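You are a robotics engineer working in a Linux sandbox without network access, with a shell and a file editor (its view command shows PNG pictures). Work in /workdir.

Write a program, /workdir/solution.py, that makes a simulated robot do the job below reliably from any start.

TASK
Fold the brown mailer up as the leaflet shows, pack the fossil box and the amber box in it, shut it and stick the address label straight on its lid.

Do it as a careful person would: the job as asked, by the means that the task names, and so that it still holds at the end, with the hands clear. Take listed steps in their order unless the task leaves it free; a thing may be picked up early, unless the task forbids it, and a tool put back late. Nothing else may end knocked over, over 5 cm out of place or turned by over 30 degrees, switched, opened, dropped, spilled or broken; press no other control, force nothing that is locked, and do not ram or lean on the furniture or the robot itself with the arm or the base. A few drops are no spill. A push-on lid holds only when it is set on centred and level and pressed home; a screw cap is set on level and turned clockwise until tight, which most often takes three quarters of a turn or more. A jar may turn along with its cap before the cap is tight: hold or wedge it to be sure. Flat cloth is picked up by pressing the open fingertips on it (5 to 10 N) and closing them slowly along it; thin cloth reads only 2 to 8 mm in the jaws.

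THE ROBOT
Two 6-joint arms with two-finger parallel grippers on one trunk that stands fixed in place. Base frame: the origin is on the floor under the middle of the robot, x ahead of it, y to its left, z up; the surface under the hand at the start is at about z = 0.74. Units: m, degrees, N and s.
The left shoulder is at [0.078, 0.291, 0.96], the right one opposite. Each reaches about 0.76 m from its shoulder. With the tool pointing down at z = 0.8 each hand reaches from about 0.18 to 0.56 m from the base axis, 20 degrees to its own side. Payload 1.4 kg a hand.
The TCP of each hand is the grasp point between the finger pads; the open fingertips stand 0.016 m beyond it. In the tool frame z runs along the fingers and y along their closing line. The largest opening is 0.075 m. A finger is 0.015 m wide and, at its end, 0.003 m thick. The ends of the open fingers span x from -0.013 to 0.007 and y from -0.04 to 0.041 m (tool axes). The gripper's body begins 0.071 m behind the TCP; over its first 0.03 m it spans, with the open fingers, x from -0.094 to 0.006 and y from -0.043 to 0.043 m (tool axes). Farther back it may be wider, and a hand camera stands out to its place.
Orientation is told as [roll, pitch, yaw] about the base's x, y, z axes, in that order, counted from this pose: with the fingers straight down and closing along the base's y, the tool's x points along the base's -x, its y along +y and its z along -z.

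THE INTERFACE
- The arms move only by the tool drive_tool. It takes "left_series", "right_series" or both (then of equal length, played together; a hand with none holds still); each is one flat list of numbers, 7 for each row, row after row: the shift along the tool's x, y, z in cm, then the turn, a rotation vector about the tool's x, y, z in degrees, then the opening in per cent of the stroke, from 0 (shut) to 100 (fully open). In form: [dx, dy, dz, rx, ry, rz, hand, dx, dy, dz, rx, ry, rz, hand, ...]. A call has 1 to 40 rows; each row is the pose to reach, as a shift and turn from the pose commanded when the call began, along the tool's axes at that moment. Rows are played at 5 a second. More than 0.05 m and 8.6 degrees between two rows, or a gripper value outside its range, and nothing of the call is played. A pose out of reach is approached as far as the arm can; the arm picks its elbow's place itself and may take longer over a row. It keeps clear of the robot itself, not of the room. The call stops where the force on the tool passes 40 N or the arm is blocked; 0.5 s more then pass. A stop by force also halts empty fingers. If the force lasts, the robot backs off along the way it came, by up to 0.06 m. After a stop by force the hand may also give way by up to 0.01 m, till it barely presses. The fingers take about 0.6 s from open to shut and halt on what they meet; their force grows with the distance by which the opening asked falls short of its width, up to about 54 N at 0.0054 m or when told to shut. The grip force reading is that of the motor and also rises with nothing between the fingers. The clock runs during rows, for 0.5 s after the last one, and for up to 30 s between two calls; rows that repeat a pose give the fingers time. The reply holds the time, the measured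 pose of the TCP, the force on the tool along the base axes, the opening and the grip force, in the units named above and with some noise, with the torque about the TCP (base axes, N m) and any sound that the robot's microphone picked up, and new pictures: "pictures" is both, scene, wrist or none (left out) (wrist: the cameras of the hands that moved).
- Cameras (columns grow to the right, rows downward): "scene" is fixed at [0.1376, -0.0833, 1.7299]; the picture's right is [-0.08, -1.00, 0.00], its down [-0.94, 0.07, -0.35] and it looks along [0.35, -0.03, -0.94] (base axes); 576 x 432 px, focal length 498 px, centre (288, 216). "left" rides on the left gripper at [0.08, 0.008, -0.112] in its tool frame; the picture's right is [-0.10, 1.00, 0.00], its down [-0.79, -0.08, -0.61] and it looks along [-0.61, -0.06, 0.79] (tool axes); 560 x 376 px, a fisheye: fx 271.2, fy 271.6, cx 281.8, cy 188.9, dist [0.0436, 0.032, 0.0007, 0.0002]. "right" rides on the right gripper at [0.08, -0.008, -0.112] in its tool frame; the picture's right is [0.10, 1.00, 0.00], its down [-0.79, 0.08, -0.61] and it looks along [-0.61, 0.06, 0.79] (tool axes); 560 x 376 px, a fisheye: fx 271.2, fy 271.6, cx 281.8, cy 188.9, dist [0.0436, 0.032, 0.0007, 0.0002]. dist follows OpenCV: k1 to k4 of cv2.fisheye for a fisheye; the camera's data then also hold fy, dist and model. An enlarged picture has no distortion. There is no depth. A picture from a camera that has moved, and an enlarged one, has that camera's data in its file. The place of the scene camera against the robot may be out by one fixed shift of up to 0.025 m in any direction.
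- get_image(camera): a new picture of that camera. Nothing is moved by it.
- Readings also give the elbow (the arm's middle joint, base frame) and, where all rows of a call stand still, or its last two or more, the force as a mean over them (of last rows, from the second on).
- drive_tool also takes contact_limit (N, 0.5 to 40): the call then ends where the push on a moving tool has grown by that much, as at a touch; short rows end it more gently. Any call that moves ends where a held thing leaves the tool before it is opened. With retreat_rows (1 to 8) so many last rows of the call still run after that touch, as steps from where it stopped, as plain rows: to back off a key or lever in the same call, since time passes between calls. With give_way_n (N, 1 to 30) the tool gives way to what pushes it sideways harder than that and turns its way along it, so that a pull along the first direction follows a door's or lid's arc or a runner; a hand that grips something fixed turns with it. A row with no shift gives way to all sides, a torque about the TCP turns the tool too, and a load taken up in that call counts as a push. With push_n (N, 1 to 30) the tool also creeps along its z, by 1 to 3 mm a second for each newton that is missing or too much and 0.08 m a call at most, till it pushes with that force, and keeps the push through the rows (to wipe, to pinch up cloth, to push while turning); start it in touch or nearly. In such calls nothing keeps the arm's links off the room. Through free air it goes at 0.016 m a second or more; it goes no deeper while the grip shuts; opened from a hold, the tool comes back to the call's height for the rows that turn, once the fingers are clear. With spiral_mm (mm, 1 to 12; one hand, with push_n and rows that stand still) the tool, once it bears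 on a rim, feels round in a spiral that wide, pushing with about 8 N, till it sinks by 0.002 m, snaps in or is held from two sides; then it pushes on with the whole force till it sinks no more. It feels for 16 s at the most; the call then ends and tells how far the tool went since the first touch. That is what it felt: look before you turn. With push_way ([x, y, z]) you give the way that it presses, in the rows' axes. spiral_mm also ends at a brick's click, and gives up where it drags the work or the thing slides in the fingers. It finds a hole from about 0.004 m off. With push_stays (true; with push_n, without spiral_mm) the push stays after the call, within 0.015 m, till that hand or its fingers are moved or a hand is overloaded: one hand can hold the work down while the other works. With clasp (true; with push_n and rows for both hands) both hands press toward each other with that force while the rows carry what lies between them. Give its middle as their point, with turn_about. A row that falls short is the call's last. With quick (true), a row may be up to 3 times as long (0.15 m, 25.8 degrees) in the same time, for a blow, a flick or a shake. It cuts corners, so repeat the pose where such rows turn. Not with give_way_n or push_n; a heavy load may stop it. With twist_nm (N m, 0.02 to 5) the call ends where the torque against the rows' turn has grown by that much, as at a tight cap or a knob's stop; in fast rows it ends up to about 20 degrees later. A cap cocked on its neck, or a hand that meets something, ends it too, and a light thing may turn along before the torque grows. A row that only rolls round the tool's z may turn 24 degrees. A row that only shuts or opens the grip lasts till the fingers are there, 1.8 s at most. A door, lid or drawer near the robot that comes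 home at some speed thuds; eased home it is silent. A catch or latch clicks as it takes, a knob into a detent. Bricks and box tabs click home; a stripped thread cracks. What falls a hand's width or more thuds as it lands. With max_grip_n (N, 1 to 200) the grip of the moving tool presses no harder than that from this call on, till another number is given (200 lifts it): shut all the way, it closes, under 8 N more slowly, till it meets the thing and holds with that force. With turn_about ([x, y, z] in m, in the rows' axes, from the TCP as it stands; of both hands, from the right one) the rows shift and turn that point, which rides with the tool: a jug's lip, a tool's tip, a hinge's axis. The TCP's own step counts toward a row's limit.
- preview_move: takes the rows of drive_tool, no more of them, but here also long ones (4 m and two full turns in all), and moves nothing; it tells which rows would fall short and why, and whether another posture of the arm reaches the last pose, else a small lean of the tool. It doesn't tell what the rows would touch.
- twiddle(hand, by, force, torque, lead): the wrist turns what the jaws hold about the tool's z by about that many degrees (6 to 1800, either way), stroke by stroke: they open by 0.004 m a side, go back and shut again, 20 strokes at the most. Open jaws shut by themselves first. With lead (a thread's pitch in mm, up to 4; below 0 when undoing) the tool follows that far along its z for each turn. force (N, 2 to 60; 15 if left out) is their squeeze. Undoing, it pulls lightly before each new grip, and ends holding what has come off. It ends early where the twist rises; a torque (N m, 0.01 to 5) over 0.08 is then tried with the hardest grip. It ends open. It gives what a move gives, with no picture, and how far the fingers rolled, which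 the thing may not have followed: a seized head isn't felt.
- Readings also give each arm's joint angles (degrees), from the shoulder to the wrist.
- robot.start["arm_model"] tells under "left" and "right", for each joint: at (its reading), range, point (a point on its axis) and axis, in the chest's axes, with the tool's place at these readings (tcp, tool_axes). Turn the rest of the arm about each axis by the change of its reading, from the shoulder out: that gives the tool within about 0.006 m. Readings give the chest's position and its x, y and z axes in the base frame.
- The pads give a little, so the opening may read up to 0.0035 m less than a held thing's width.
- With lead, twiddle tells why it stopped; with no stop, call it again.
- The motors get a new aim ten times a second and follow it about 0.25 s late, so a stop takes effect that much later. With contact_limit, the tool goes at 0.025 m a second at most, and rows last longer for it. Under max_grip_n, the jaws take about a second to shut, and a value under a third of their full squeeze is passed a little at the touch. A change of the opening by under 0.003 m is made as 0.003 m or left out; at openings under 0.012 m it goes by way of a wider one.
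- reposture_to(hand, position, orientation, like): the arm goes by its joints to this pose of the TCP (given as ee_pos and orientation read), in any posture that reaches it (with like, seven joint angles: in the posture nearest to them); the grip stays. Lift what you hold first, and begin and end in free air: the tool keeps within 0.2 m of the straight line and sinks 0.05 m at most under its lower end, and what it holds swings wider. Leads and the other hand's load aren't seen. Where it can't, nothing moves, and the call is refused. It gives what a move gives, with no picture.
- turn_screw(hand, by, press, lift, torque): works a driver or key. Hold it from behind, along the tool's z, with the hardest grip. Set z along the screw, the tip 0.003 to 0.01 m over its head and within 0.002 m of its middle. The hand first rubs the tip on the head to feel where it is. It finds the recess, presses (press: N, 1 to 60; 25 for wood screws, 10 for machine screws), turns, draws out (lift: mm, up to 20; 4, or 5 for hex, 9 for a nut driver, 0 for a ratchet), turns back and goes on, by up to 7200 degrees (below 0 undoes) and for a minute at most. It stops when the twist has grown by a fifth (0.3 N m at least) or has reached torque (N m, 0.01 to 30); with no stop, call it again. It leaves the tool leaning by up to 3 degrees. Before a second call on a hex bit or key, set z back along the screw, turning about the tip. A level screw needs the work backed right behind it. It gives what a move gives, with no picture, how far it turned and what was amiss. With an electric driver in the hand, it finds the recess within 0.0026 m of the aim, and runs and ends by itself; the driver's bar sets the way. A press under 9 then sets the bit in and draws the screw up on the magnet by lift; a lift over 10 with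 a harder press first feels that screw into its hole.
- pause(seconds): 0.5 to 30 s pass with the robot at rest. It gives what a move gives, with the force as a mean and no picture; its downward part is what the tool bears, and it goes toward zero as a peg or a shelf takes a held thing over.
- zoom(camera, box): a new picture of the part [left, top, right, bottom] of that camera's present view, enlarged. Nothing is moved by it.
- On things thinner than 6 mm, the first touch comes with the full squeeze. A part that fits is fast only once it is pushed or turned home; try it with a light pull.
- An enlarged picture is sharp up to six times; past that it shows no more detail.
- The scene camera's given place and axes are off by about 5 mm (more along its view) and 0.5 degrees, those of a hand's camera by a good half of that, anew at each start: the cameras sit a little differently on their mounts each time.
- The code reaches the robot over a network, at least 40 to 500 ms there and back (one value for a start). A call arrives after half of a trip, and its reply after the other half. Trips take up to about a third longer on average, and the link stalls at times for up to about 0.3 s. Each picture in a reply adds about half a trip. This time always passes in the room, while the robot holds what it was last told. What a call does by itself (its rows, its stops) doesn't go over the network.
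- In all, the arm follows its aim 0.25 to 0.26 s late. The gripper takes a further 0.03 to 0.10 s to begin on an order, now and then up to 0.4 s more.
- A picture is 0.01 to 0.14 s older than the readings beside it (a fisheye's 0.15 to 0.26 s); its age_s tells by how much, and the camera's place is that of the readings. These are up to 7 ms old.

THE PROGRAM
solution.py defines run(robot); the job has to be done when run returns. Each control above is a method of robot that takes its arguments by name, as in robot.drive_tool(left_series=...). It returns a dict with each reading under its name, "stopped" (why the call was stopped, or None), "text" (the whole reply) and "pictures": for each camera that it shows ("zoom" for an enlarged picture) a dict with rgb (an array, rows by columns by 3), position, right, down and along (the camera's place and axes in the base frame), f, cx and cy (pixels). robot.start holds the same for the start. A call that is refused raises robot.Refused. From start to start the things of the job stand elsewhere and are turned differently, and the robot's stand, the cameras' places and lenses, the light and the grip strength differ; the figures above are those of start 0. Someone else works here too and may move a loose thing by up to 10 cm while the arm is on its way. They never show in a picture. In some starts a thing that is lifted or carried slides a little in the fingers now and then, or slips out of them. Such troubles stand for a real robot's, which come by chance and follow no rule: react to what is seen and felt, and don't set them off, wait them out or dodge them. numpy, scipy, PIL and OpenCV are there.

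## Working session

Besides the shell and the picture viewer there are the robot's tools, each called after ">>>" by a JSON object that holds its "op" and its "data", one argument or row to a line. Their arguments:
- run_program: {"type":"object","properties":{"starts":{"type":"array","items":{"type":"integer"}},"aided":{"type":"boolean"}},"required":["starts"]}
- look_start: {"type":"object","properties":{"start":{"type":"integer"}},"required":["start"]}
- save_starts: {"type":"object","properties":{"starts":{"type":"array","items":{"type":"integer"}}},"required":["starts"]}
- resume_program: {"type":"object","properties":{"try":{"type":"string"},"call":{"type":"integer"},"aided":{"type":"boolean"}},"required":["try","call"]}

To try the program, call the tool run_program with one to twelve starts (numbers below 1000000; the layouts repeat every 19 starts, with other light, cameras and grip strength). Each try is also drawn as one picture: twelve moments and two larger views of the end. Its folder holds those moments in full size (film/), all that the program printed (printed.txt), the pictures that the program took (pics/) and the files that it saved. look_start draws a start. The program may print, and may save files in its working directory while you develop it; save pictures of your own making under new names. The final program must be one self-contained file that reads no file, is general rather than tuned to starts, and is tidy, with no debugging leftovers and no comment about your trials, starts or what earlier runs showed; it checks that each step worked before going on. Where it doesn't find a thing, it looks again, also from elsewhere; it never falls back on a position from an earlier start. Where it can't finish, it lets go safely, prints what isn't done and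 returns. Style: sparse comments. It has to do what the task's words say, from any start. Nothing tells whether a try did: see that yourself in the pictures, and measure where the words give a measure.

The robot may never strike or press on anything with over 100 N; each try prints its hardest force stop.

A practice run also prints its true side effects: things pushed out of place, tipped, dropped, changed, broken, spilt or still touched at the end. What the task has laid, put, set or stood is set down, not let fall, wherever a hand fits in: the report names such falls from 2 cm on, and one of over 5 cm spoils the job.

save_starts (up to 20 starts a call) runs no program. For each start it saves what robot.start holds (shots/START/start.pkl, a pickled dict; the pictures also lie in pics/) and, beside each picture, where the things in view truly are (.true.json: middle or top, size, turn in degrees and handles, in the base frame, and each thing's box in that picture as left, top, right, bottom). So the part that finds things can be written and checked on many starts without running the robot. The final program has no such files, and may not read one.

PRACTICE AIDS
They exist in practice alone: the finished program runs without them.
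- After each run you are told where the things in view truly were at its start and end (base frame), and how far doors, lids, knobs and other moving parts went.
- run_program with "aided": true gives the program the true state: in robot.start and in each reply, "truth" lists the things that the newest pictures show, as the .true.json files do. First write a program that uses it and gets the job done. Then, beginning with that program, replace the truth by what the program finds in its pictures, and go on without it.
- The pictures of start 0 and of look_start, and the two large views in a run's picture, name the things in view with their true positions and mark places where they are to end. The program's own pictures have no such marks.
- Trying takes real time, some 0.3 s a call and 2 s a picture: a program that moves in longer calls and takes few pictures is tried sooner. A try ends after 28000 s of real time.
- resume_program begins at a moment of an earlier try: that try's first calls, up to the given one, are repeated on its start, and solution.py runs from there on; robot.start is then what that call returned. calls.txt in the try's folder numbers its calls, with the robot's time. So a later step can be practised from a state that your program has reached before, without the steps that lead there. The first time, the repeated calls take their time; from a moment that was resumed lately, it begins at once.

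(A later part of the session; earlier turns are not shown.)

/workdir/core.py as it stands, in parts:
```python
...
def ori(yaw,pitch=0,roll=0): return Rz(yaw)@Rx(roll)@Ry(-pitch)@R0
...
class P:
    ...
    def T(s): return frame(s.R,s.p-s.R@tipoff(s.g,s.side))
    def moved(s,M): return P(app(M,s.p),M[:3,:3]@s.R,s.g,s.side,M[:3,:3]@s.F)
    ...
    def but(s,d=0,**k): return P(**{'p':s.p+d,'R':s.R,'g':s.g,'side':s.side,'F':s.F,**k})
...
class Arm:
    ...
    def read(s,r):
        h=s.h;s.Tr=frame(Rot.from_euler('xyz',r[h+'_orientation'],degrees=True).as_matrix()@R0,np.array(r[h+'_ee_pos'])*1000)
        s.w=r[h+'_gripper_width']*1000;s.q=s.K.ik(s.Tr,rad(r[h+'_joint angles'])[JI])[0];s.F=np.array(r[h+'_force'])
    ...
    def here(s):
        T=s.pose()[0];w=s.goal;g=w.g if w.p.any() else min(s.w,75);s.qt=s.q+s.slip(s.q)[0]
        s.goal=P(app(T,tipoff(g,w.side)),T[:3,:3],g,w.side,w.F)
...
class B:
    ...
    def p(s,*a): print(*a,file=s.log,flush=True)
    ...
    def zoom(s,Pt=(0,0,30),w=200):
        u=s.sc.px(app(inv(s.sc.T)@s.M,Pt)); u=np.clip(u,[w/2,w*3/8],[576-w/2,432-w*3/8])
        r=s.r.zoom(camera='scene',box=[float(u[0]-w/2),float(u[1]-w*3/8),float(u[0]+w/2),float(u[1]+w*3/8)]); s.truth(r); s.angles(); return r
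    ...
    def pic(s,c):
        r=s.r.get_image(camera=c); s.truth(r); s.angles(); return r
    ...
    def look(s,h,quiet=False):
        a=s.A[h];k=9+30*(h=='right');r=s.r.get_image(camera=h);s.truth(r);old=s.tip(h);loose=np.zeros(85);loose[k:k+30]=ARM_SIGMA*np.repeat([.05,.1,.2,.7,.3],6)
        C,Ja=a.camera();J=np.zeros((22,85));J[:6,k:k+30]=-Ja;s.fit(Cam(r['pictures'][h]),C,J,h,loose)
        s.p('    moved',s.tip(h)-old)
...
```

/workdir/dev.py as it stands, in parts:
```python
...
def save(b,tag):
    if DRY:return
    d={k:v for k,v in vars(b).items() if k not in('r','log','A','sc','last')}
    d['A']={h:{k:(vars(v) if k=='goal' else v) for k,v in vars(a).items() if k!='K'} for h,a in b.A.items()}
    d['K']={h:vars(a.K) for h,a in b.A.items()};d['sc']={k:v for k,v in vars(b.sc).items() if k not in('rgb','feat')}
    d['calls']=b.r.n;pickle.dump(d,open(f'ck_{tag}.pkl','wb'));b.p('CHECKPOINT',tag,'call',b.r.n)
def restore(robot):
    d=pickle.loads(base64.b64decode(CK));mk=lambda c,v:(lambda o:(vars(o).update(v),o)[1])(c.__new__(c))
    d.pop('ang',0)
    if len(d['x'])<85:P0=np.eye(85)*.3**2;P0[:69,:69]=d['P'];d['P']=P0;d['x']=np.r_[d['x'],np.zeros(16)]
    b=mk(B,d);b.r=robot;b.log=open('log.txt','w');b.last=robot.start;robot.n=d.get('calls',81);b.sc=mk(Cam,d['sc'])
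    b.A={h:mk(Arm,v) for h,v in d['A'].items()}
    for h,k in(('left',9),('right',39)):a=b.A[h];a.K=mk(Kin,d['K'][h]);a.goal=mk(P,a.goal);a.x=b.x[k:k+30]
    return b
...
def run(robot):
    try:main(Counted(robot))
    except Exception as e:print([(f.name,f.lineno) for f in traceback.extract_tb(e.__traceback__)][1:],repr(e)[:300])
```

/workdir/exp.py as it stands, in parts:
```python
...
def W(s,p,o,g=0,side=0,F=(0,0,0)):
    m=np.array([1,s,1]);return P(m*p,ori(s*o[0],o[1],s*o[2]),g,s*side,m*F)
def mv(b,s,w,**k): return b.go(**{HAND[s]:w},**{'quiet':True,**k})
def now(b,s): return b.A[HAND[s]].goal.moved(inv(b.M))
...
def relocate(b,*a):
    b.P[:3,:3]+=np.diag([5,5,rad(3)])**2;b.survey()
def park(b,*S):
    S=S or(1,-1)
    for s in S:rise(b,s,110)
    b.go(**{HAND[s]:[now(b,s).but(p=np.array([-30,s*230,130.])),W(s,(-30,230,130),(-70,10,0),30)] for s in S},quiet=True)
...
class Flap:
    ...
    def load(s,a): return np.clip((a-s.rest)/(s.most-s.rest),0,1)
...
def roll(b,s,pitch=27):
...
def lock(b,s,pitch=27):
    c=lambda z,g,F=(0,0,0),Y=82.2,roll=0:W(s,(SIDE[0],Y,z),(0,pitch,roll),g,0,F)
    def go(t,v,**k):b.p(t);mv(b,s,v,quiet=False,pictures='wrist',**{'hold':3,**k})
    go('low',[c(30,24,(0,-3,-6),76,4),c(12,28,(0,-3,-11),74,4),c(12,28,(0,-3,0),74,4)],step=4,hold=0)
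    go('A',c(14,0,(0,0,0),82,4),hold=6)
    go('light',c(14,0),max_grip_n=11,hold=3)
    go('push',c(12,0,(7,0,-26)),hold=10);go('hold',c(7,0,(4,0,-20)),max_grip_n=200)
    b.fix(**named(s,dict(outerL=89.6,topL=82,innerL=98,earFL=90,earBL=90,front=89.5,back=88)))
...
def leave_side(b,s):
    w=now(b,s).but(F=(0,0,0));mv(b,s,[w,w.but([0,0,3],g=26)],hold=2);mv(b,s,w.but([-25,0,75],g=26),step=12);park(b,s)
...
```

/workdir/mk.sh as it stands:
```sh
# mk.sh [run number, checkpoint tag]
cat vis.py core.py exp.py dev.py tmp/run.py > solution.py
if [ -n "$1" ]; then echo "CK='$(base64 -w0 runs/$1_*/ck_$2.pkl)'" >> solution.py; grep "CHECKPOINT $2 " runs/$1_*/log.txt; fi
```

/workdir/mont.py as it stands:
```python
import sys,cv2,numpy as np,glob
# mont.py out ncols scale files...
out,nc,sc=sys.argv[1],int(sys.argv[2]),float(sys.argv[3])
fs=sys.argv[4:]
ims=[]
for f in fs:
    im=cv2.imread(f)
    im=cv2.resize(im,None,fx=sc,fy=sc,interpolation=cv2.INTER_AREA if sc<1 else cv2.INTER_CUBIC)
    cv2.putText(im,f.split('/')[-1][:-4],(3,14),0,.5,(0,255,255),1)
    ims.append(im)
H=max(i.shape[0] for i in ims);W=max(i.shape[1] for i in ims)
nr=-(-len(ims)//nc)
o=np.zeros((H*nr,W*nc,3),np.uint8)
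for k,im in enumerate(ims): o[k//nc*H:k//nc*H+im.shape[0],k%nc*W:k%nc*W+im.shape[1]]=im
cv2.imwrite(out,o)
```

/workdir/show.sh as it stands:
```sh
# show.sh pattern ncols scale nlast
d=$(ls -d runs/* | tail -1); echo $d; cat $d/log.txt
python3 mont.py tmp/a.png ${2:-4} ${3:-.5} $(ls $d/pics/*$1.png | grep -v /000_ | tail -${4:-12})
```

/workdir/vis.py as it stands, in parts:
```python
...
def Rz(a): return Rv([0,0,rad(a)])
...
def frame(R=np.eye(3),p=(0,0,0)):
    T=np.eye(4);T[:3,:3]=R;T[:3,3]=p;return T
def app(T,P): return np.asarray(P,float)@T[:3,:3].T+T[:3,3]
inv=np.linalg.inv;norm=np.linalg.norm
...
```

```bash
cd /workdir; cat dry.py tmp/d.py; bash show.sh right 4 .5 8 | uniq | cut -c1-200
```

```text
import sys,pickle,json
src=''.join(open('/workdir/'+f).read() for f in('vis.py','core.py','exp.py','dev.py'))
exec(src);DRY=True
from scipy.ndimage import distance_transform_edt as edt
DIST=[edt(MAP[::4,::4]!=i) for i in range(len(NAMES))]
OUT=np.array([(4,16),(-6,16),(-9,14.4),(-17,5.6),(-28,-10),(-60,-28),(-95,-40),(-95,-55),(4,-55),(4,16)],float)
_o=densify(OUT,4);_g=np.array([(x,z) for x in range(-92,4,8) for z in range(-52,16,8) if cv2.pointPolygonTest(OUT.astype('f4'),(x,z),False)>0])
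_f=np.vstack([_o,_g])
def boxpts(x,y,z,st=9):
    G=np.stack(np.meshgrid(*[np.linspace(a,b,int(abs(b-a)/st)+2) for a,b in(x,y,z)]),-1).reshape(-1,3)
    return G[np.any([(G[:,i]==v) for i,r in enumerate((x,y,z)) for v in r],0)]
BODY=np.vstack([boxpts((-94,6),(-43,43),(-101,-71)),boxpts((-94,6),(-58,58),(-71,-55)),boxpts((-80,-8),(-36,36),(-170,-101))])
CAMERA=np.vstack([boxpts((0,75),(-6,6),(-122,-108)),boxpts((72,98),(-22,22),(-128,-100))])
def cloud(g):
    F=np.vstack([np.c_[_f[:,0],s*(g/2+t*(3+(16-_f[:,1])*.3)),_f[:,1]] for s in(1,-1) for t in(0,1)])
    return {'tip':F[F[:,2]>4],'fing':F[F[:,2]<=4],'body':BODY,'cam':CAMERA}
def gaps(Pm,T):
    o={}
    for i,n in enumerate(NAMES):
        q=app(inv(T[n]),Pm);c=np.round(q[:,:2]+[130,225]).astype(int);cc=np.clip(c,0,[424,449])
        d=DIST[i][cc[:,0],cc[:,1]]+norm(c-cc,axis=1);o[n]=np.hypot(d,np.maximum(abs(q[:,2]-1.4)-1.4,0)).min()
    return o
class Dry(B):
    def __init__(s,k=15,pose=None):
        st=pickle.load(open(f'/workdir/shots/{k}/start.pkl','rb'));st['truth']=json.load(open(f'/workdir/shots/{k}/pics/000_scene.true.json'))
        class R:start=st;n=0;pause=lambda s,**k:0
        B.__init__(s,R());s.log=sys.stdout;s.rec=[];s.on=True
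        if pose:s.x[:3]=pose[0],pose[1],rad(pose[2])
        for h,sg in(('left',1),('right',-1)):s.A[h].goal=W(sg,(-30,190,120),(-30,10,0),30).moved(s.M)
    def setang(s,ang):s.expect(1,**ang)
    def zoom(s,*a,**k):pass
    survey=pic=look=tips=locate=angles=measure=zoom
    def tip(s,h):return s.A[h].goal.moved(inv(s.M)).p
    def force(s,h):return s.A[h].goal.moved(inv(s.M)).F
    def go(s,step=30,hold=0,left=None,right=None,**kw):
        fr=sys._getframe(1)
        while fr.f_code.co_name in('mv','go','<lambda>'):fr=fr.f_back
        tag=f'{fr.f_code.co_name}:{fr.f_lineno-OFFSET}'
        for h,t in(('left',left),('right',right)):
            if t is None:continue
            A=s.A[h];best={};qs=[];wx=999;o=s.A['left' if h=='right' else 'right'];lo={}
            other=app(o.goal.T(),np.vstack(list(cloud(o.goal.g).values())))[::5];arm=999
            for w in t if isinstance(t,list) else[t]:
                wm=w.moved(s.M);c=A.goal.on(wm.side);n=int(max(norm(c.p-wm.p)/12,np.degrees(norm(rv(c.R.T@wm.R)))/8))+1
                for u in np.arange(1,n+1)/n:
                    g=c.to(wm,u);q,ok=A.K.ik(g.T(),A.qt);A.qt=q;qs.append(q)
                    if not ok:best['IK']=-1
                    ang={**s.ang,**getattr(w,'ang',{})}
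                    if hasattr(w,'ang') and u<1:continue
                    T=fold(ang)
                    for part,C in cloud(g.g).items():
                        Pw=app(g.T(),C);Pm=app(inv(s.M),Pw)
                        if part!='tip':
                            for k,d in gaps(Pm,T).items():best[part+'-'+k]=min(best.get(part+'-'+k,99),d)
                            arm=min(arm,norm(Pw[::5,None]-other,axis=2).min())
                        k=Pw[:,2]<np.where(abs(Pw[:,1])>200,930,855)
                        if k.any():wx=min(wx,(Pw[k,0]-15*(abs(Pw[k,1])>200)).min())
                        far=abs(Pm[:,1])>225
                        if far.any():lo['out']=min(lo.get('out',999),Pm[far,2].min())
                        if part in('body','cam'):lo['z']=min(lo.get('z',999),Pm[:,2].min())
                A.goal=wm;s.setang(getattr(w,'ang',{}))
            qs=np.degrees(qs);m=np.minimum(qs-np.degrees(A.K.lim[:,0]),np.degrees(A.K.lim[:,1])-qs).min(0)
            msg={k:round(float(v)) for k,v in best.items() if v<LIMIT}
            if m.min()<6:msg['q%d'%(m.argmin()+1)]=round(m.min())
            if qs[:,2].min()<40:msg['elbow']=round(qs[:,2].min())
            if wx<178:msg['BODY']=round(wx)
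            if arm<45:msg['arm']=round(arm)
            if lo.get('out',999)<90:msg['out z']=round(lo['out'])
            if lo['z']<20:msg['low']=round(lo['z'])
            if msg and s.on:print(tag,h[0],w.p,msg)
OFFSET=sum(open('/workdir/'+f).read().count('\n') for f in('vis.py','core.py'));LIMIT=5
exec(open('/workdir/dry.py').read());exec(open('/workdir/tmp/run.py').read())
a=[float(x) for x in sys.argv[1:]];LIMIT=a[0]
def start(r):return Dry(15,(359,-15,9))
def restore(r):
    b=Dry(15,a[1:4]);b.expect(1,**ANG);return b
def relocate(*a):pass
ANG=globals().get('ANG',{})
Arm.here=lambda s:None
main(type("R",(),{})())
runs/064_start15
 r t 610.4 want [  -5.  -152.5   55.4] err [-3.6  0.4 -1.5] rot [-0.  -0.1  0.3] F [ 0.6  0.2 -0.1] w 43.8
 r t 614.7 want [ -5.  -58.4  67.8] err [-2.5  0.5 -0.2] rot [-0.   0.6  0.2] F [ 0.6  2.4 -2.9] w 44.0
   t 614.7 [0.398, -0.033, 0.742] -5.0 0 front=89 earFL=90 innerL=99 outerL=90 topL=82 earBR=90 earFR=90 innerR=8 wingR=-1 outerR=90 topR=76
   t 614.7 [0.398, -0.033, 0.742] -5.0 0 front=89 earFL=90 innerL=99 outerL=90 topL=82 earBR=90 earFR=90 innerR=8 wingR=-1 outerR=90 topR=77
   TEXT ['stopped in row 8 (right hand): the held thing left the tool; the commanded pose is now the measured one']
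 r t 619.0 want [ -5.  -87.2  35. ] err [-0.1  1.6  3.9] rot [ 0.7  0.2 -0. ] F [ 1.5  5.1 -6.5] w 21.4
   t 619.0 [0.399, -0.033, 0.742] -4.0 0 front=89 earBL=90 earFL=90 innerL=99 outerL=90 topL=81 earBR=90 earFR=90 innerR=49 outerR=90 topR=99
low
   TEXT ['right hand out of reach, approached as far as the arm can: row 2 (row 2: the arm would meet the other arm; short by 0.006 m and 3.0 degrees)']
STOP right [ -5.7 -74.   35.8] want [ -5. -74.  12.] [-0.8, -4.2, 6.1] [-0.07, 0.03, 0.01] [36.6, 21.7, 0.0, 125.9, 5.3, 105.8, 33.9] [0.1552, -0.2301, 1.2049]
```

```bash
cd /workdir
cat > tmp/run.py <<'E'
ANG=dict(back=65,front=90)
def main(robot):
    b=restore(robot);s=-1
    mv(b,1,now(b,1).but([0,6,0],F=(0,4,-20)))
    roll(b,s);save(b,'n');mv(b,1,now(b,1).but([0,-6,0],F=(0,0,-20)));leave_side(b,-1);leave_side(b,1);relocate(b);save(b,'o')
    b.r.get_image(camera='scene');b.zoom()
E
bash mk.sh 063 m
```

```text
CHECKPOINT m call 254
```

>>> {"op": "resume_program", "data": {
  "try": "runs/063_start15",
  "call": 254,
  "aided": true
}}

```text
start 15: the program ran to its end; ended at 662 s after 23 calls; force stops 0; side effects: none; picture: runs/065_start15/film.png
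truly, at the start (base frame, m): brown mailer middle [0.359, -0.015, 0.741], turned -81.0 degrees; fossil box middle [0.484, 0.263, 0.753], turned -87.0 degrees; brown mailer inside top [0.363, -0.015, 0.743], turned -81.0 degrees; amber box middle [0.388, 0.258, 0.753], turned -87.0 degrees; address label middle [0.444, -0.408, 0.815], turned -64.0 degrees; brown mailer right front ear middle [0.295, -0.133, 0.741], turned to -0.0 degrees (shut 90.0, open 0.0); brown mailer left inner wall middle [0.33, 0.163, 0.741], turned to 0.0 degrees (shut 90.0, open 0.0); brown mailer right outer wall middle [0.378, -0.129, 0.741], turned to -0.0 degrees (shut 90.0, open 0.0); brown mailer left wall top middle [0.335, 0.131, 0.741], turned to 0.0 degrees (shut 90.0, open 0.0); brown mailer right wall top middle [0.383, -0.162, 0.741], turned to 0.0 degrees (shut 90.0, open 0.0); brown mailer left outer wall middle [0.341, 0.099, 0.741], turned to -0.0 degrees (shut 90.0, open 0.0); brown mailer front wall middle [0.277, -0.028, 0.741], turned to 0.0 degrees (shut 90.0, open 0.0); brown mailer right inner wall middle [0.388, -0.194, 0.741], turned to 0.0 degrees (shut 90.0, open 0.0); swap tray middle [0.436, 0.26, 0.746], turned -87.0 degrees; brown mailer left back ear middle [0.423, 0.103, 0.741], turned to 0.0 degrees (shut 90.0, open 0.0); brown mailer right back ear middle [0.457, -0.107, 0.741], turned to 0.0 degrees (shut 90.0, open 0.0)
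truly, at the end (base frame, m): brown mailer middle [0.395, -0.037, 0.741], turned -95.0 degrees; fossil box middle [0.484, 0.263, 0.753], turned -87.0 degrees; brown mailer inside top [0.399, -0.037, 0.743], turned -95.0 degrees; amber box middle [0.388, 0.258, 0.753], turned -87.0 degrees; address label middle [0.444, -0.408, 0.815], turned -64.0 degrees; brown mailer right lid wing middle [0.444, -0.137, 0.853], turned to -1.3 degrees (shut 90.0, open 0.0); brown mailer left lid wing middle [0.459, 0.054, 0.853], turned to 1.4 degrees (shut 90.0, open 0.0); swap tray middle [0.436, 0.26, 0.746], turned -87.0 degrees; brown mailer right wall top middle [0.388, -0.119, 0.801], turned to 82.1 degrees (shut 90.0, open 0.0); brown mailer left wall top middle [0.402, 0.046, 0.801], turned to 81.2 degrees (shut 90.0, open 0.0); brown mailer right outer wall middle [0.388, -0.123, 0.771], turned to 89.6 degrees (shut 90.0, open 0.0); brown mailer right front ear middle [0.357, -0.117, 0.77], turned to 89.5 degrees (shut 90.0, open 0.0); brown mailer left outer wall middle [0.402, 0.049, 0.771], turned to 89.6 degrees (shut 90.0, open 0.0); brown mailer left front ear middle [0.371, 0.048, 0.77], turned to 89.5 degrees (shut 90.0, open 0.0); brown mailer right inner wall middle [0.388, -0.116, 0.772], turned to 97.1 degrees (shut 90.0, open 0.0); brown mailer left inner wall middle [0.401, 0.042, 0.773], turned to 98.0 degrees (shut 90.0, open 0.0)
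truly, parts that move: brown mailer right front ear turns from 90 (shut) to 0 (open) degrees: -0 at the start, -0 to 90 on the way, 89.5 at the end; brown mailer left inner wall turns from 90 (shut) to 0 (open) degrees: 0 at the start, 0 to 99.1 on the way, 98 at the end; brown mailer right outer wall turns from 90 (shut) to 0 (open) degrees: -0 at the start, -0 to 90.4 on the way, 89.6 at the end; brown mailer left wall top turns from 90 (shut) to 0 (open) degrees: 0 at the start, 0 to 81.6 on the way, 81.2 at the end; brown mailer right wall top turns from 90 (shut) to 0 (open) degrees: 0 at the start, 0 to 99.5 on the way, 82.1 at the end; brown mailer left outer wall turns from 90 (shut) to 0 (open) degrees: -0 at the start, -0 to 90.3 on the way, 89.6 at the end; brown mailer front wall turns from 90 (shut) to 0 (open) degrees: 0 at the start, 0 to 89.3 on the way, 89.3 at the end; brown mailer right inner wall turns from 90 (shut) to 0 (open) degrees: 0 at the start, -0.9 to 110.8 on the way, 97.1 at the end
```

```bash
cd /workdir; bash show.sh '[em]' 2 1.2 2 | uniq | cut -c1-200 | tail -22
```

```text
 r t 618.6 want [ -5.  -87.2  35. ] err [0.8 6.6 5.6] rot [ 2.1 -0.1  0.3] F [ 1.6  4.3 -6.4] w 21.8
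   t 618.6 [0.399, -0.027, 0.741] -4.0 0 front=89 earBL=90 earFL=90 innerL=99 outerL=90 topL=82 earBR=90 earFR=90 innerR=45 outerR=90 topR=100
low
 r t 622.1 want [ -5. -74.  12.] err [-2.5  6.8  1.1] rot [ 2.3  0.7 -0.4] F [ 1.   2.  -0.9] w 28.6
   t 622.1 [0.399, -0.027, 0.742] -4.0 0 back=88 front=89 earFL=90 innerL=99 outerL=90 topL=82 earBR=90 earFR=90 innerR=63 outerR=90 topR=96
A
 r t 624.8 want [ -5. -82.  14.] err [-1.2  7.6  0.9] rot [ 2.2  0.3 -0.3] F [ 0.6 -1.2 -0.3] w 8.6
   t 624.8 [0.4, -0.025, 0.742] -4.0 0 back=88 front=89 earFL=90 innerL=99 outerL=90 topL=82 earBR=90 earFR=90 innerR=109 outerR=90 topR=71
light
 r t 626.7 want [ -5.  -82.2  14. ] err [-1.   7.5  0.2] rot [1.2 0.4 0.6] F [ 0.2 -1.3  0.7] w 9.1
   t 626.7 [0.4, -0.025, 0.742] -4.0 0 back=88 front=89 earFL=90 innerL=99 outerL=90 topL=81 earBR=90 earFR=90 innerR=111 outerR=90 topR=69
push
   TEXT ['heard: click, click']
 r t 632.0 want [ -5.  -82.2  12. ] err [-0.5 11.5 -5.6] rot [3.1 0.6 1.2] F [  4.7  -3.3 -18.6] w 9.6
   t 632.0 [0.4, -0.025, 0.741] -4.0 0 back=88 front=89 earFL=90 innerL=99 outerL=90 topL=81 earBR=90 earFR=90 innerR=99 outerR=90 topR=81
hold
 r t 634.4 want [ -5.  -82.2   7. ] err [-0.  11.3 -0.9] rot [2.8 0.6 1.3] F [  3.4  -2.3 -17.1] w 9.0
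   t 634.4 [0.4, -0.025, 0.741] -4.0 0 back=88 front=89 earFL=90 innerL=99 outerL=90 topL=81 earBR=90 earFR=90 innerR=99 outerR=90 topR=82
CHECKPOINT n call 265
look scene 275 n 262 M [394.  -37.9] [-5.2] ([0.395, -0.037], -5.0) front=89 back=88 earFL=90(90) earBL=90 outerL=90(90) topL=82(81) innerL=98(98) earFR=90(90) earBR=90 outerR=90(90) topR=82(82) inner
CHECKPOINT o call 275
   t 660.6 [0.395, -0.037, 0.741] -5.0 0 earFL=90 innerL=98 wingL=1 outerL=90 topL=81 earFR=90 innerR=97 wingR=-1 outerR=90 topR=82
```

View /workdir/tmp/a.png

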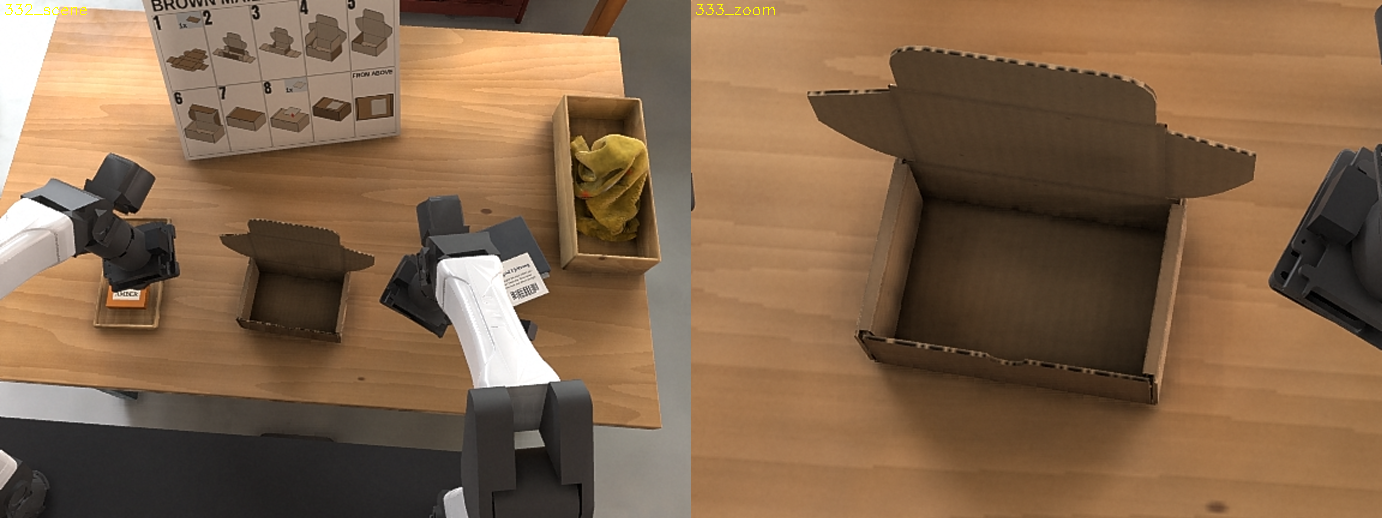

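```bash
cd /workdir; python3 - <<'E'
import json
for k in range(19):
    t=json.load(open(f'shots/{k}/pics/000_scene.true.json'));t=t['things'] if isinstance(t,dict) else t
    d={x['name']:x for x in t}
    if k==0:
        for n,x in d.items():
            if 'wall' not in n and 'ear' not in n and 'wing' not in n:print(x)
    f=lambda n:(f"({d[n]['centre'][0]*1000:.0f},{d[n]['centre'][1]*1000:.0f},{d[n]['yaw']:.0f})" if n in d else '-')
    print(k,*[f(n) for n in('brown mailer','swap tray','fossil box','amber box','address label')],[n for n in d if 'mailer' not in n and n not in('swap tray','fossil box','amber box','address label')])
E
```

```text
{'name': 'brown mailer', 'centre': [0.432, -0.033, 0.741], 'size': [0.171, 0.108, 0.003], 'yaw': -110.0, 'tilt': 0, 'foot_top_z': [0.74, 0.743], 'box': [201, 221, 283, 288]}
{'name': 'fossil box', 'centre': [0.532, 0.252, 0.753], 'size': [0.07, 0.05, 0.017], 'yaw': -103.0, 'tilt': 0, 'foot_top_z': [0.745, 0.762], 'box': [103, 207, 132, 225]}
{'name': 'brown mailer inside', 'top': [0.436, -0.034, 0.743], 'size': [0.127, 0.081], 'yaw': -110.0}
{'name': 'amber box', 'centre': [0.438, 0.273, 0.753], 'size': [0.066, 0.046, 0.017], 'yaw': -103.0, 'tilt': 0, 'foot_top_z': [0.745, 0.762]}
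{'name': 'address label', 'centre': [0.471, -0.367, 0.815], 'size': [0.07, 0.075, 0.0], 'yaw': -55.0, 'tilt': 0, 'foot_top_z': [0.814, 0.816], 'box': [386, 191, 437, 238]}
0 (432,-33,-110) - (532,252,-103) (438,273,-103) (471,-367,-55) []
1 (402,4,-125) (480,363,109) (434,348,109) (525,379,109) (468,-306,-56) ['label feeder', 'yellow t-shirt', 'washing trug']
2 (372,57,-115) (394,343,-99) (441,336,-99) (346,351,-99) (432,-240,-81) []
3 (395,-11,-62) - (474,287,103) (568,308,103) (524,-320,-125) []
4 (250,80,-114) (375,370,96) (328,365,96) (423,376,96) (345,-302,-98) []
5 (400,-51,-121) (456,297,-79) (503,306,-79) (409,287,-79) (451,-375,-85) []
6 (313,94,-62) (354,363,81) (307,371,81) (402,355,81) (344,-268,-69) []
7 (242,-12,-76) - (417,287,159) (451,376,159) (383,-359,-83) []
8 (336,-3,-83) - (473,338,25) (513,251,25) (447,-294,-124) []
9 (462,128,-85) - (604,326,-169) (586,420,-169) (502,-253,-50) ['label feeder']
10 (338,67,-110) (408,374,-79) (455,383,-79) (361,365,-79) (397,-241,-89) []
11 (329,-50,-71) - (481,287,1) (483,191,1) (415,-375,-83) ['label feeder']
12 (475,-48,-95) - (562,297,-102) (468,318,-102) (549,-262,-97) []
13 (353,64,-125) (403,367,-109) (448,352,-109) (357,382,-109) (393,-280,-77) []
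14 (350,-80,-81) - (437,269,-97) (341,281,-97) (481,-313,-114) []
15 (359,-15,-81) (436,260,-87) (484,263,-87) (388,258,-87) (444,-408,-64) []
16 (285,-122,-100) - (410,236,73) (502,208,73) (399,-413,-62) []
17 (281,47,-60) (425,343,96) (377,338,96) (473,348,96) (411,-274,-76) []
18 (463,-18,-79) - (625,304,-72) (534,275,-72) (510,-305,-104) []
```

```bash
cd /workdir; cat mont.py; python3 - <<'E'
import json,cv2,numpy as np,pickle
for k in (1,9):
    t=json.load(open(f'shots/{k}/pics/000_scene.true.json'));t=t['things'] if isinstance(t,dict) else t
    for x in t:
        if x['name'] in('swap tray','label feeder','address label'):print(x)
ims=[cv2.imread(f'shots/{k}/pics/000_scene.png') for k in (0,1,3,7,8,9,11,16,18)]
cv2.imwrite('tmp/a.png',np.vstack([np.hstack(ims[i:i+3]) for i in(0,3,6)]))
E
```

```text
import sys,cv2,numpy as np,glob
# mont.py out ncols scale files...
out,nc,sc=sys.argv[1],int(sys.argv[2]),float(sys.argv[3])
fs=sys.argv[4:]
ims=[]
for f in fs:
    im=cv2.imread(f)
    im=cv2.resize(im,None,fx=sc,fy=sc,interpolation=cv2.INTER_AREA if sc<1 else cv2.INTER_CUBIC)
    cv2.putText(im,f.split('/')[-1][:-4],(3,14),0,.5,(0,255,255),1)
    ims.append(im)
H=max(i.shape[0] for i in ims);W=max(i.shape[1] for i in ims)
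nr=-(-len(ims)//nc)
o=np.zeros((H*nr,W*nc,3),np.uint8)
for k,im in enumerate(ims): o[k//nc*H:k//nc*H+im.shape[0],k%nc*W:k%nc*W+im.shape[1]]=im
cv2.imwrite(out,o)
{'name': 'address label', 'centre': [0.468, -0.306, 0.815], 'size': [0.07, 0.075, 0.0], 'yaw': -56.0, 'tilt': 0, 'foot_top_z': [0.814, 0.816], 'box': [395, 172, 437, 211]}
{'name': 'label feeder', 'centre': [0.506, -0.281, 0.777], 'size': [0.12, 0.118, 0.075], 'yaw': -56.0, 'tilt': 0, 'foot_top_z': [0.74, 0.815], 'box': [363, 149, 433, 218]}
{'name': 'swap tray', 'centre': [0.48, 0.363, 0.746], 'size': [0.11, 0.21, 0.012], 'yaw': 109.0, 'tilt': 0, 'foot_top_z': [0.74, 0.752], 'box': [111, 202, 187, 294]}
{'name': 'address label', 'centre': [0.502, -0.253, 0.815], 'size': [0.07, 0.075, 0.0], 'yaw': -50.0, 'tilt': 0, 'foot_top_z': [0.814, 0.816], 'box': [404, 120, 437, 151]}
{'name': 'label feeder', 'centre': [0.537, -0.224, 0.777], 'size': [0.12, 0.118, 0.075], 'yaw': -50.0, 'tilt': 0, 'foot_top_z': [0.74, 0.815], 'box': [370, 109, 427, 170]}
```

View /workdir/tmp/a.png

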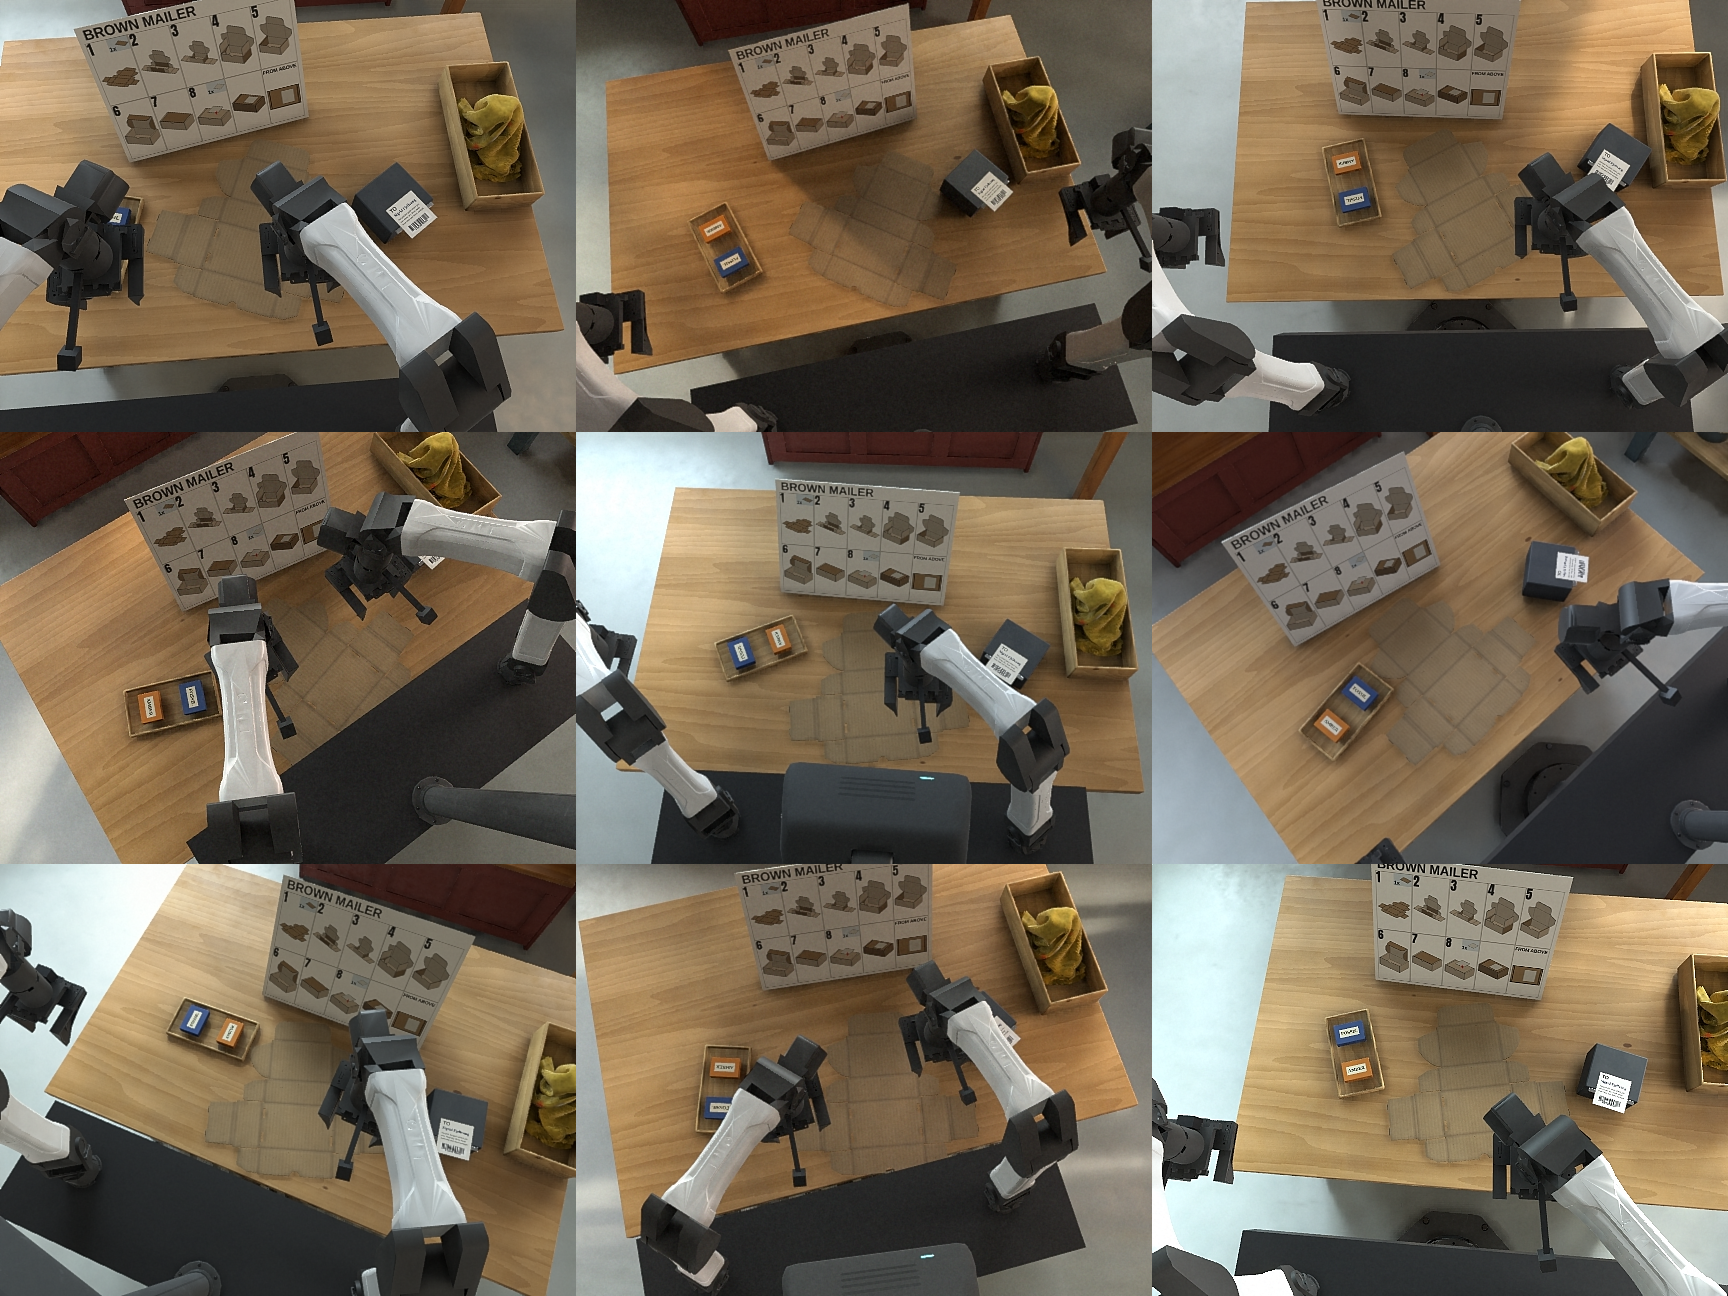

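```bash
cd /workdir; cat > tmp/run.py <<'E'
def main(robot):
    b=restore(robot)
    b.r.zoom(camera='scene',box=[215,55,345,140])
    b.x[:3]=0,0,0
    for a in b.A.values():a.here()
    mv(b,-1,P([330,-250,900],ori(-45,30,0),60));b.pic('right')
    b.r.zoom(camera='scene',box=[380,160,500,260])
    mv(b,-1,P([370,-300,850],ori(-45,60,0),60));b.pic('right')
E
sed -i 's/b.x\[:3\]=0,0,0/b.x[:3]=0,0,0/' tmp/run.py; python3 - <<'E'
s=open('/workdir/tmp/run.py').read().replace('900]','160]').replace('850]','110]')
open('/workdir/tmp/run.py','w').write(s)
E
bash mk.sh 065 o
```

```text
CHECKPOINT o call 275
```

>>> {"op": "resume_program", "data": {
  "try": "runs/065_start15",
  "call": 275,
  "aided": true
}}

```text
start 15: the program ran to its end; ended at 669 s after 6 calls; force stops 0; side effects: none; picture: runs/066_start15/film.png
truly, at the start (base frame, m): brown mailer middle [0.359, -0.015, 0.741], turned -81.0 degrees; fossil box middle [0.484, 0.263, 0.753], turned -87.0 degrees; brown mailer inside top [0.363, -0.015, 0.743], turned -81.0 degrees; amber box middle [0.388, 0.258, 0.753], turned -87.0 degrees; address label middle [0.444, -0.408, 0.815], turned -64.0 degrees; brown mailer right front ear middle [0.295, -0.133, 0.741], turned to -0.0 degrees (shut 90.0, open 0.0); brown mailer left inner wall middle [0.33, 0.163, 0.741], turned to 0.0 degrees (shut 90.0, open 0.0); brown mailer right outer wall middle [0.378, -0.129, 0.741], turned to -0.0 degrees (shut 90.0, open 0.0); brown mailer left wall top middle [0.335, 0.131, 0.741], turned to 0.0 degrees (shut 90.0, open 0.0); brown mailer right wall top middle [0.383, -0.162, 0.741], turned to 0.0 degrees (shut 90.0, open 0.0); brown mailer left outer wall middle [0.341, 0.099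, 0.741], turned to -0.0 degrees (shut 90.0, open 0.0); brown mailer front wall middle [0.277, -0.028, 0.741], turned to 0.0 degrees (shut 90.0, open 0.0); brown mailer right inner wall middle [0.388, -0.194, 0.741], turned to 0.0 degrees (shut 90.0, open 0.0); swap tray middle [0.436, 0.26, 0.746], turned -87.0 degrees; brown mailer left back ear middle [0.423, 0.103, 0.741], turned to 0.0 degrees (shut 90.0, open 0.0); brown mailer right back ear middle [0.457, -0.107, 0.741], turned to 0.0 degrees (shut 90.0, open 0.0)
truly, at the end (base frame, m): brown mailer middle [0.395, -0.037, 0.741], turned -95.0 degrees; fossil box middle [0.484, 0.263, 0.753], turned -87.0 degrees; brown mailer inside top [0.399, -0.037, 0.743], turned -95.0 degrees; amber box middle [0.388, 0.258, 0.753], turned -87.0 degrees; address label middle [0.444, -0.408, 0.815], turned -64.0 degrees; brown mailer right lid wing middle [0.444, -0.137, 0.853], turned to -1.3 degrees (shut 90.0, open 0.0); brown mailer left lid wing middle [0.459, 0.054, 0.853], turned to 1.4 degrees (shut 90.0, open 0.0); swap tray middle [0.436, 0.26, 0.746], turned -87.0 degrees; label feeder middle [0.485, -0.388, 0.777], turned -64.0 degrees; brown mailer right wall top middle [0.388, -0.119, 0.801], turned to 82.1 degrees (shut 90.0, open 0.0); brown mailer left wall top middle [0.402, 0.046, 0.801], turned to 81.2 degrees (shut 90.0, open 0.0); brown mailer right outer wall middle [0.388, -0.123, 0.771], turned to 89.6 degrees (shut 90.0, open 0.0); brown mailer right front ear middle [0.357, -0.117, 0.77], turned to 89.5 degrees (shut 90.0, open 0.0); brown mailer right inner wall middle [0.388, -0.116, 0.772], turned to 97.1 degrees (shut 90.0, open 0.0); brown mailer left outer wall middle [0.402, 0.049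, 0.771], turned to 89.6 degrees (shut 90.0, open 0.0); brown mailer right back ear middle [0.418, -0.122, 0.77], turned to 89.5 degrees (shut 90.0, open 0.0)
truly, parts that move: brown mailer right front ear turns from 90 (shut) to 0 (open) degrees: -0 at the start, -0 to 90 on the way, 89.5 at the end; brown mailer left inner wall turns from 90 (shut) to 0 (open) degrees: 0 at the start, 0 to 99.1 on the way, 98 at the end; brown mailer right outer wall turns from 90 (shut) to 0 (open) degrees: -0 at the start, -0 to 90.4 on the way, 89.6 at the end; brown mailer left wall top turns from 90 (shut) to 0 (open) degrees: 0 at the start, 0 to 81.6 on the way, 81.2 at the end; brown mailer right wall top turns from 90 (shut) to 0 (open) degrees: 0 at the start, 0 to 99.5 on the way, 82.1 at the end; brown mailer left outer wall turns from 90 (shut) to 0 (open) degrees: -0 at the start, -0 to 90.3 on the way, 89.6 at the end; brown mailer front wall turns from 90 (shut) to 0 (open) degrees: 0 at the start, 0 to 89.3 on the way, 89.3 at the end; brown mailer right inner wall turns from 90 (shut) to 0 (open) degrees: 0 at the start, -0.9 to 110.8 on the way, 97.1 at the end
```

```bash
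cd /workdir; bash show.sh '' 2 1.3 4 | uniq | cut -c1-200 | tail -5
```

```text
runs/066_start15
   t 666.3 [0.395, -0.037, 0.741] -5.0 0 earFL=90 innerL=98 wingL=1 outerL=90 topL=81 earFR=90 innerR=97 wingR=-1 outerR=90 topR=82
   t 669.0 [0.395, -0.037, 0.741] -5.0 0 wingL=1 outerL=90 topL=81 earBR=90 earFR=90 innerR=97 wingR=-1 outerR=90 topR=82
```

View /workdir/tmp/a.png

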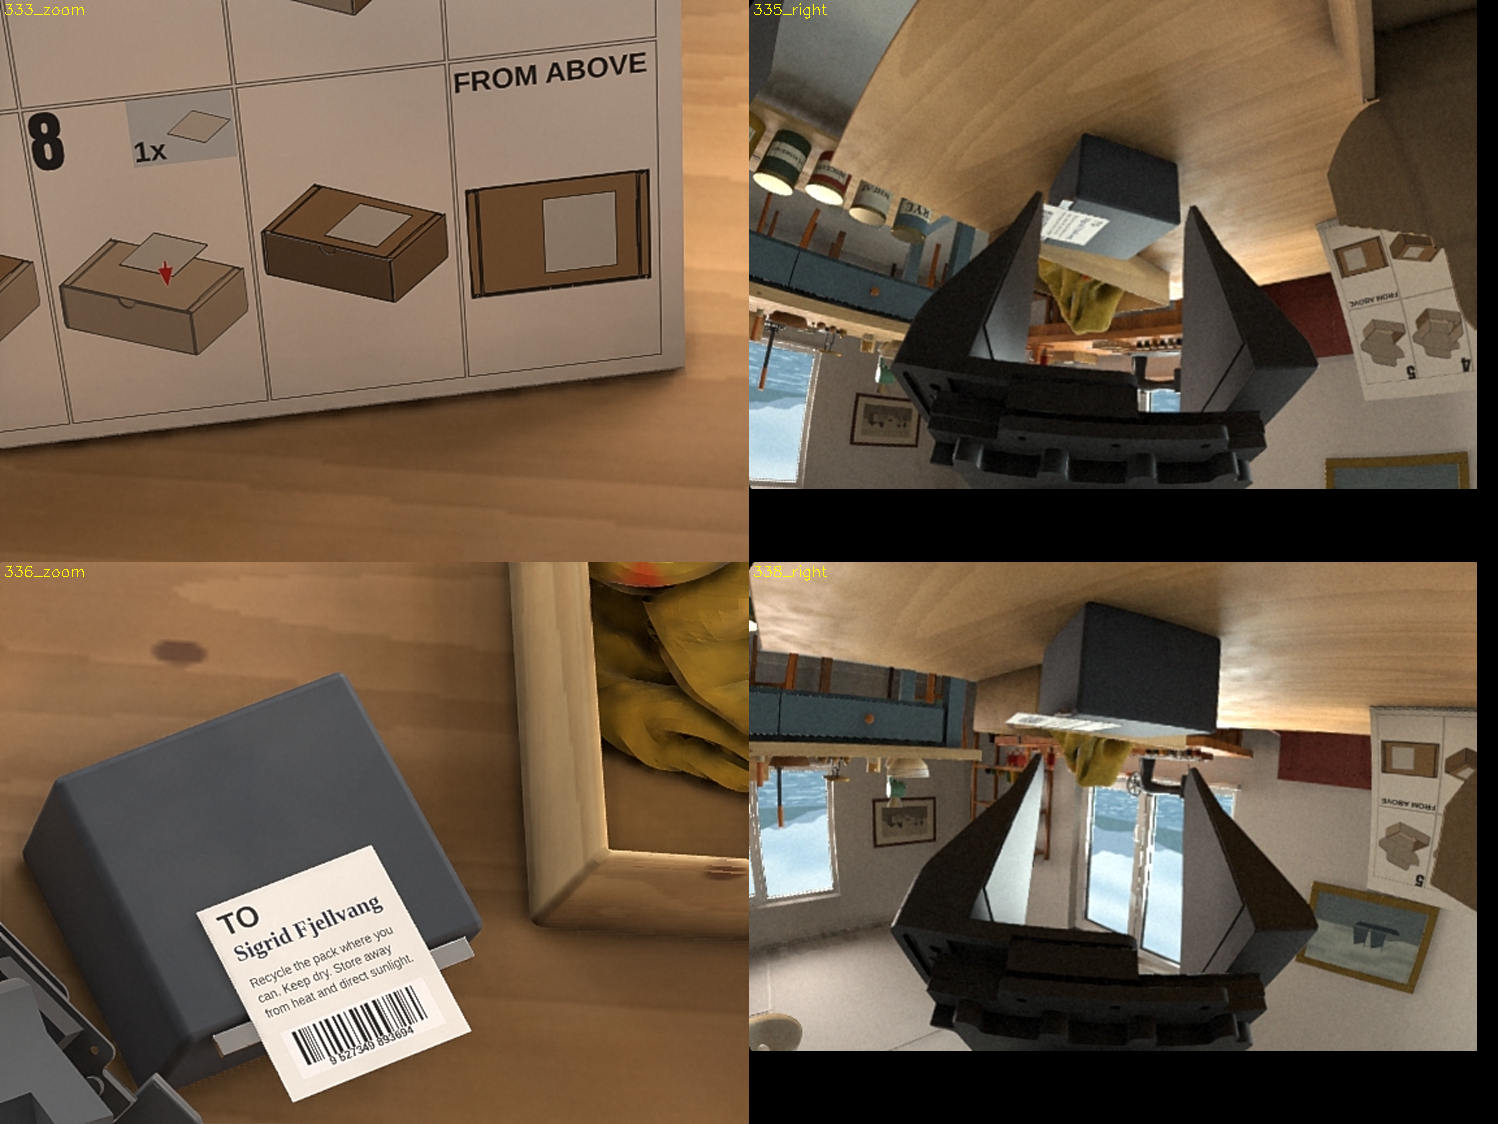

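```bash
cd /workdir
cat >> exp.py <<'E'
BOXES={'fossil box':(70,50,17),'amber box':(66,46,17)}
def pack(b,name,Y):
    t=b.T[name];width=BOXES[name][1];yaw=(t['yaw']+135)%180-135;O=inv(b.M)@frame(Rz(yaw),np.array(t['centre'])*1000-[0,0,8.5])
    w=lambda p,g,F=0:W(1,p,(0,30,0),g,0,(0,0,-F));pick=lambda z,g:w((-6,0,z),g).moved(O)
    mv(b,1,[pick(90,72),pick(45,72)]);mv(b,1,pick(7,72),step=12,quiet=False,pictures='wrist')
    mv(b,1,pick(7,0),hold=4,max_grip_n=12,quiet=False,pictures='wrist')
    mv(b,1,[pick(40,0),w((-35,170,95),0),w((-20,Y,90),0)],quiet=False,free=1);b.look('left')
    mv(b,1,[w((-5,Y,55),0),w((-3,Y,14),0)],step=12,quiet=False,pictures='wrist');mv(b,1,w((-3,Y,9),0,2),step=4,hold=2,quiet=False,pictures='wrist')
    mv(b,1,w((-3,Y,9),width+5,1),hold=3,max_grip_n=200,quiet=False);mv(b,1,[w((-5,Y*.85,40),width+5),w((-25,Y*.7,90),width+5),w((-35,170,110),width+5)],step=15,pictures='wrist')
    b.p([(k,app(inv(b.M),np.array(b.T[k]['centre'])*1000)) for k in BOXES])
E
cat > tmp/run.py <<'E'
ANG=dict(back=88,front=89,outerL=90,topL=82,innerL=98,outerR=90,topR=82,innerR=98,earFL=90,earBL=90,earFR=90,earBR=90)
def main(robot):
    b=restore(robot)
    pack(b,'fossil box',-28);pack(b,'amber box',31);park(b,1);relocate(b);save(b,'p');b.zoom()
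E
sed -i 's/def main(robot):/def main(robot):/' tmp/run.py; python3 tmp/d.py 8 395 -37 -5; bash mk.sh 065 o
```

```text
pack:207 l [ 61.7 312.6  49.5] {'out z': 46}
pack:207 l [ 61.7 312.6  11.5] {'out z': 8}
pack:208 l [ 61.7 312.6  11.5] {'out z': 8}
pack:209 l [-20. -28.  90.] {'arm': 21, 'out z': 20}
pack:210 l [ -3. -28.  14.] {'fing-lid': 8, 'arm': 27}
pack:210 l [ -3. -28.   9.] {'fing-lid': 8, 'body-outerR': 7, 'body-topR': 4, 'body-innerR': 6}
pack:211 l [ -3. -28.   9.] {'fing-lid': 8, 'fing-earFR': 5, 'fing-wingR': 8, 'fing-outerR': 7, 'fing-topR': 2, 'fing-innerR': 0, 'body-outerR': 7, 'body-topR': 4, 'body-innerR': 6}
pack:211 l [-35. 170. 110.] {'fing-topR': 6, 'fing-innerR': 5, 'arm': 28}
[('fossil box', array([ 62.5, 306.6,  13. ])), ('amber box', array([-32.7, 293.3,  13. ]))]
pack:207 l [-33.5 299.2  49.5] {'out z': 46}
pack:207 l [-33.5 299.2  11.5] {'out z': 8}
pack:208 l [-33.5 299.2  11.5] {'out z': 8}
pack:209 l [-20.  31.  90.] {'out z': 20}
pack:210 l [-3. 31. 14.] {'fing-lid': 8}
pack:210 l [-3. 31.  9.] {'fing-lid': 8, 'body-outerL': 7, 'body-topL': 4, 'body-innerL': 6}
pack:211 l [-3. 31.  9.] {'fing-lid': 8, 'fing-earFL': 4, 'fing-wingL': 8, 'fing-outerL': 6, 'fing-topL': 1, 'fing-innerL': 0, 'body-outerL': 7, 'body-topL': 4, 'body-innerL': 6}
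pack:211 l [-35. 170. 110.] {'fing-topL': 5, 'fing-innerL': 4}
[('fossil box', array([ 62.5, 306.6,  13. ])), ('amber box', array([-32.7, 293.3,  13. ]))]
CHECKPOINT o call 275
```

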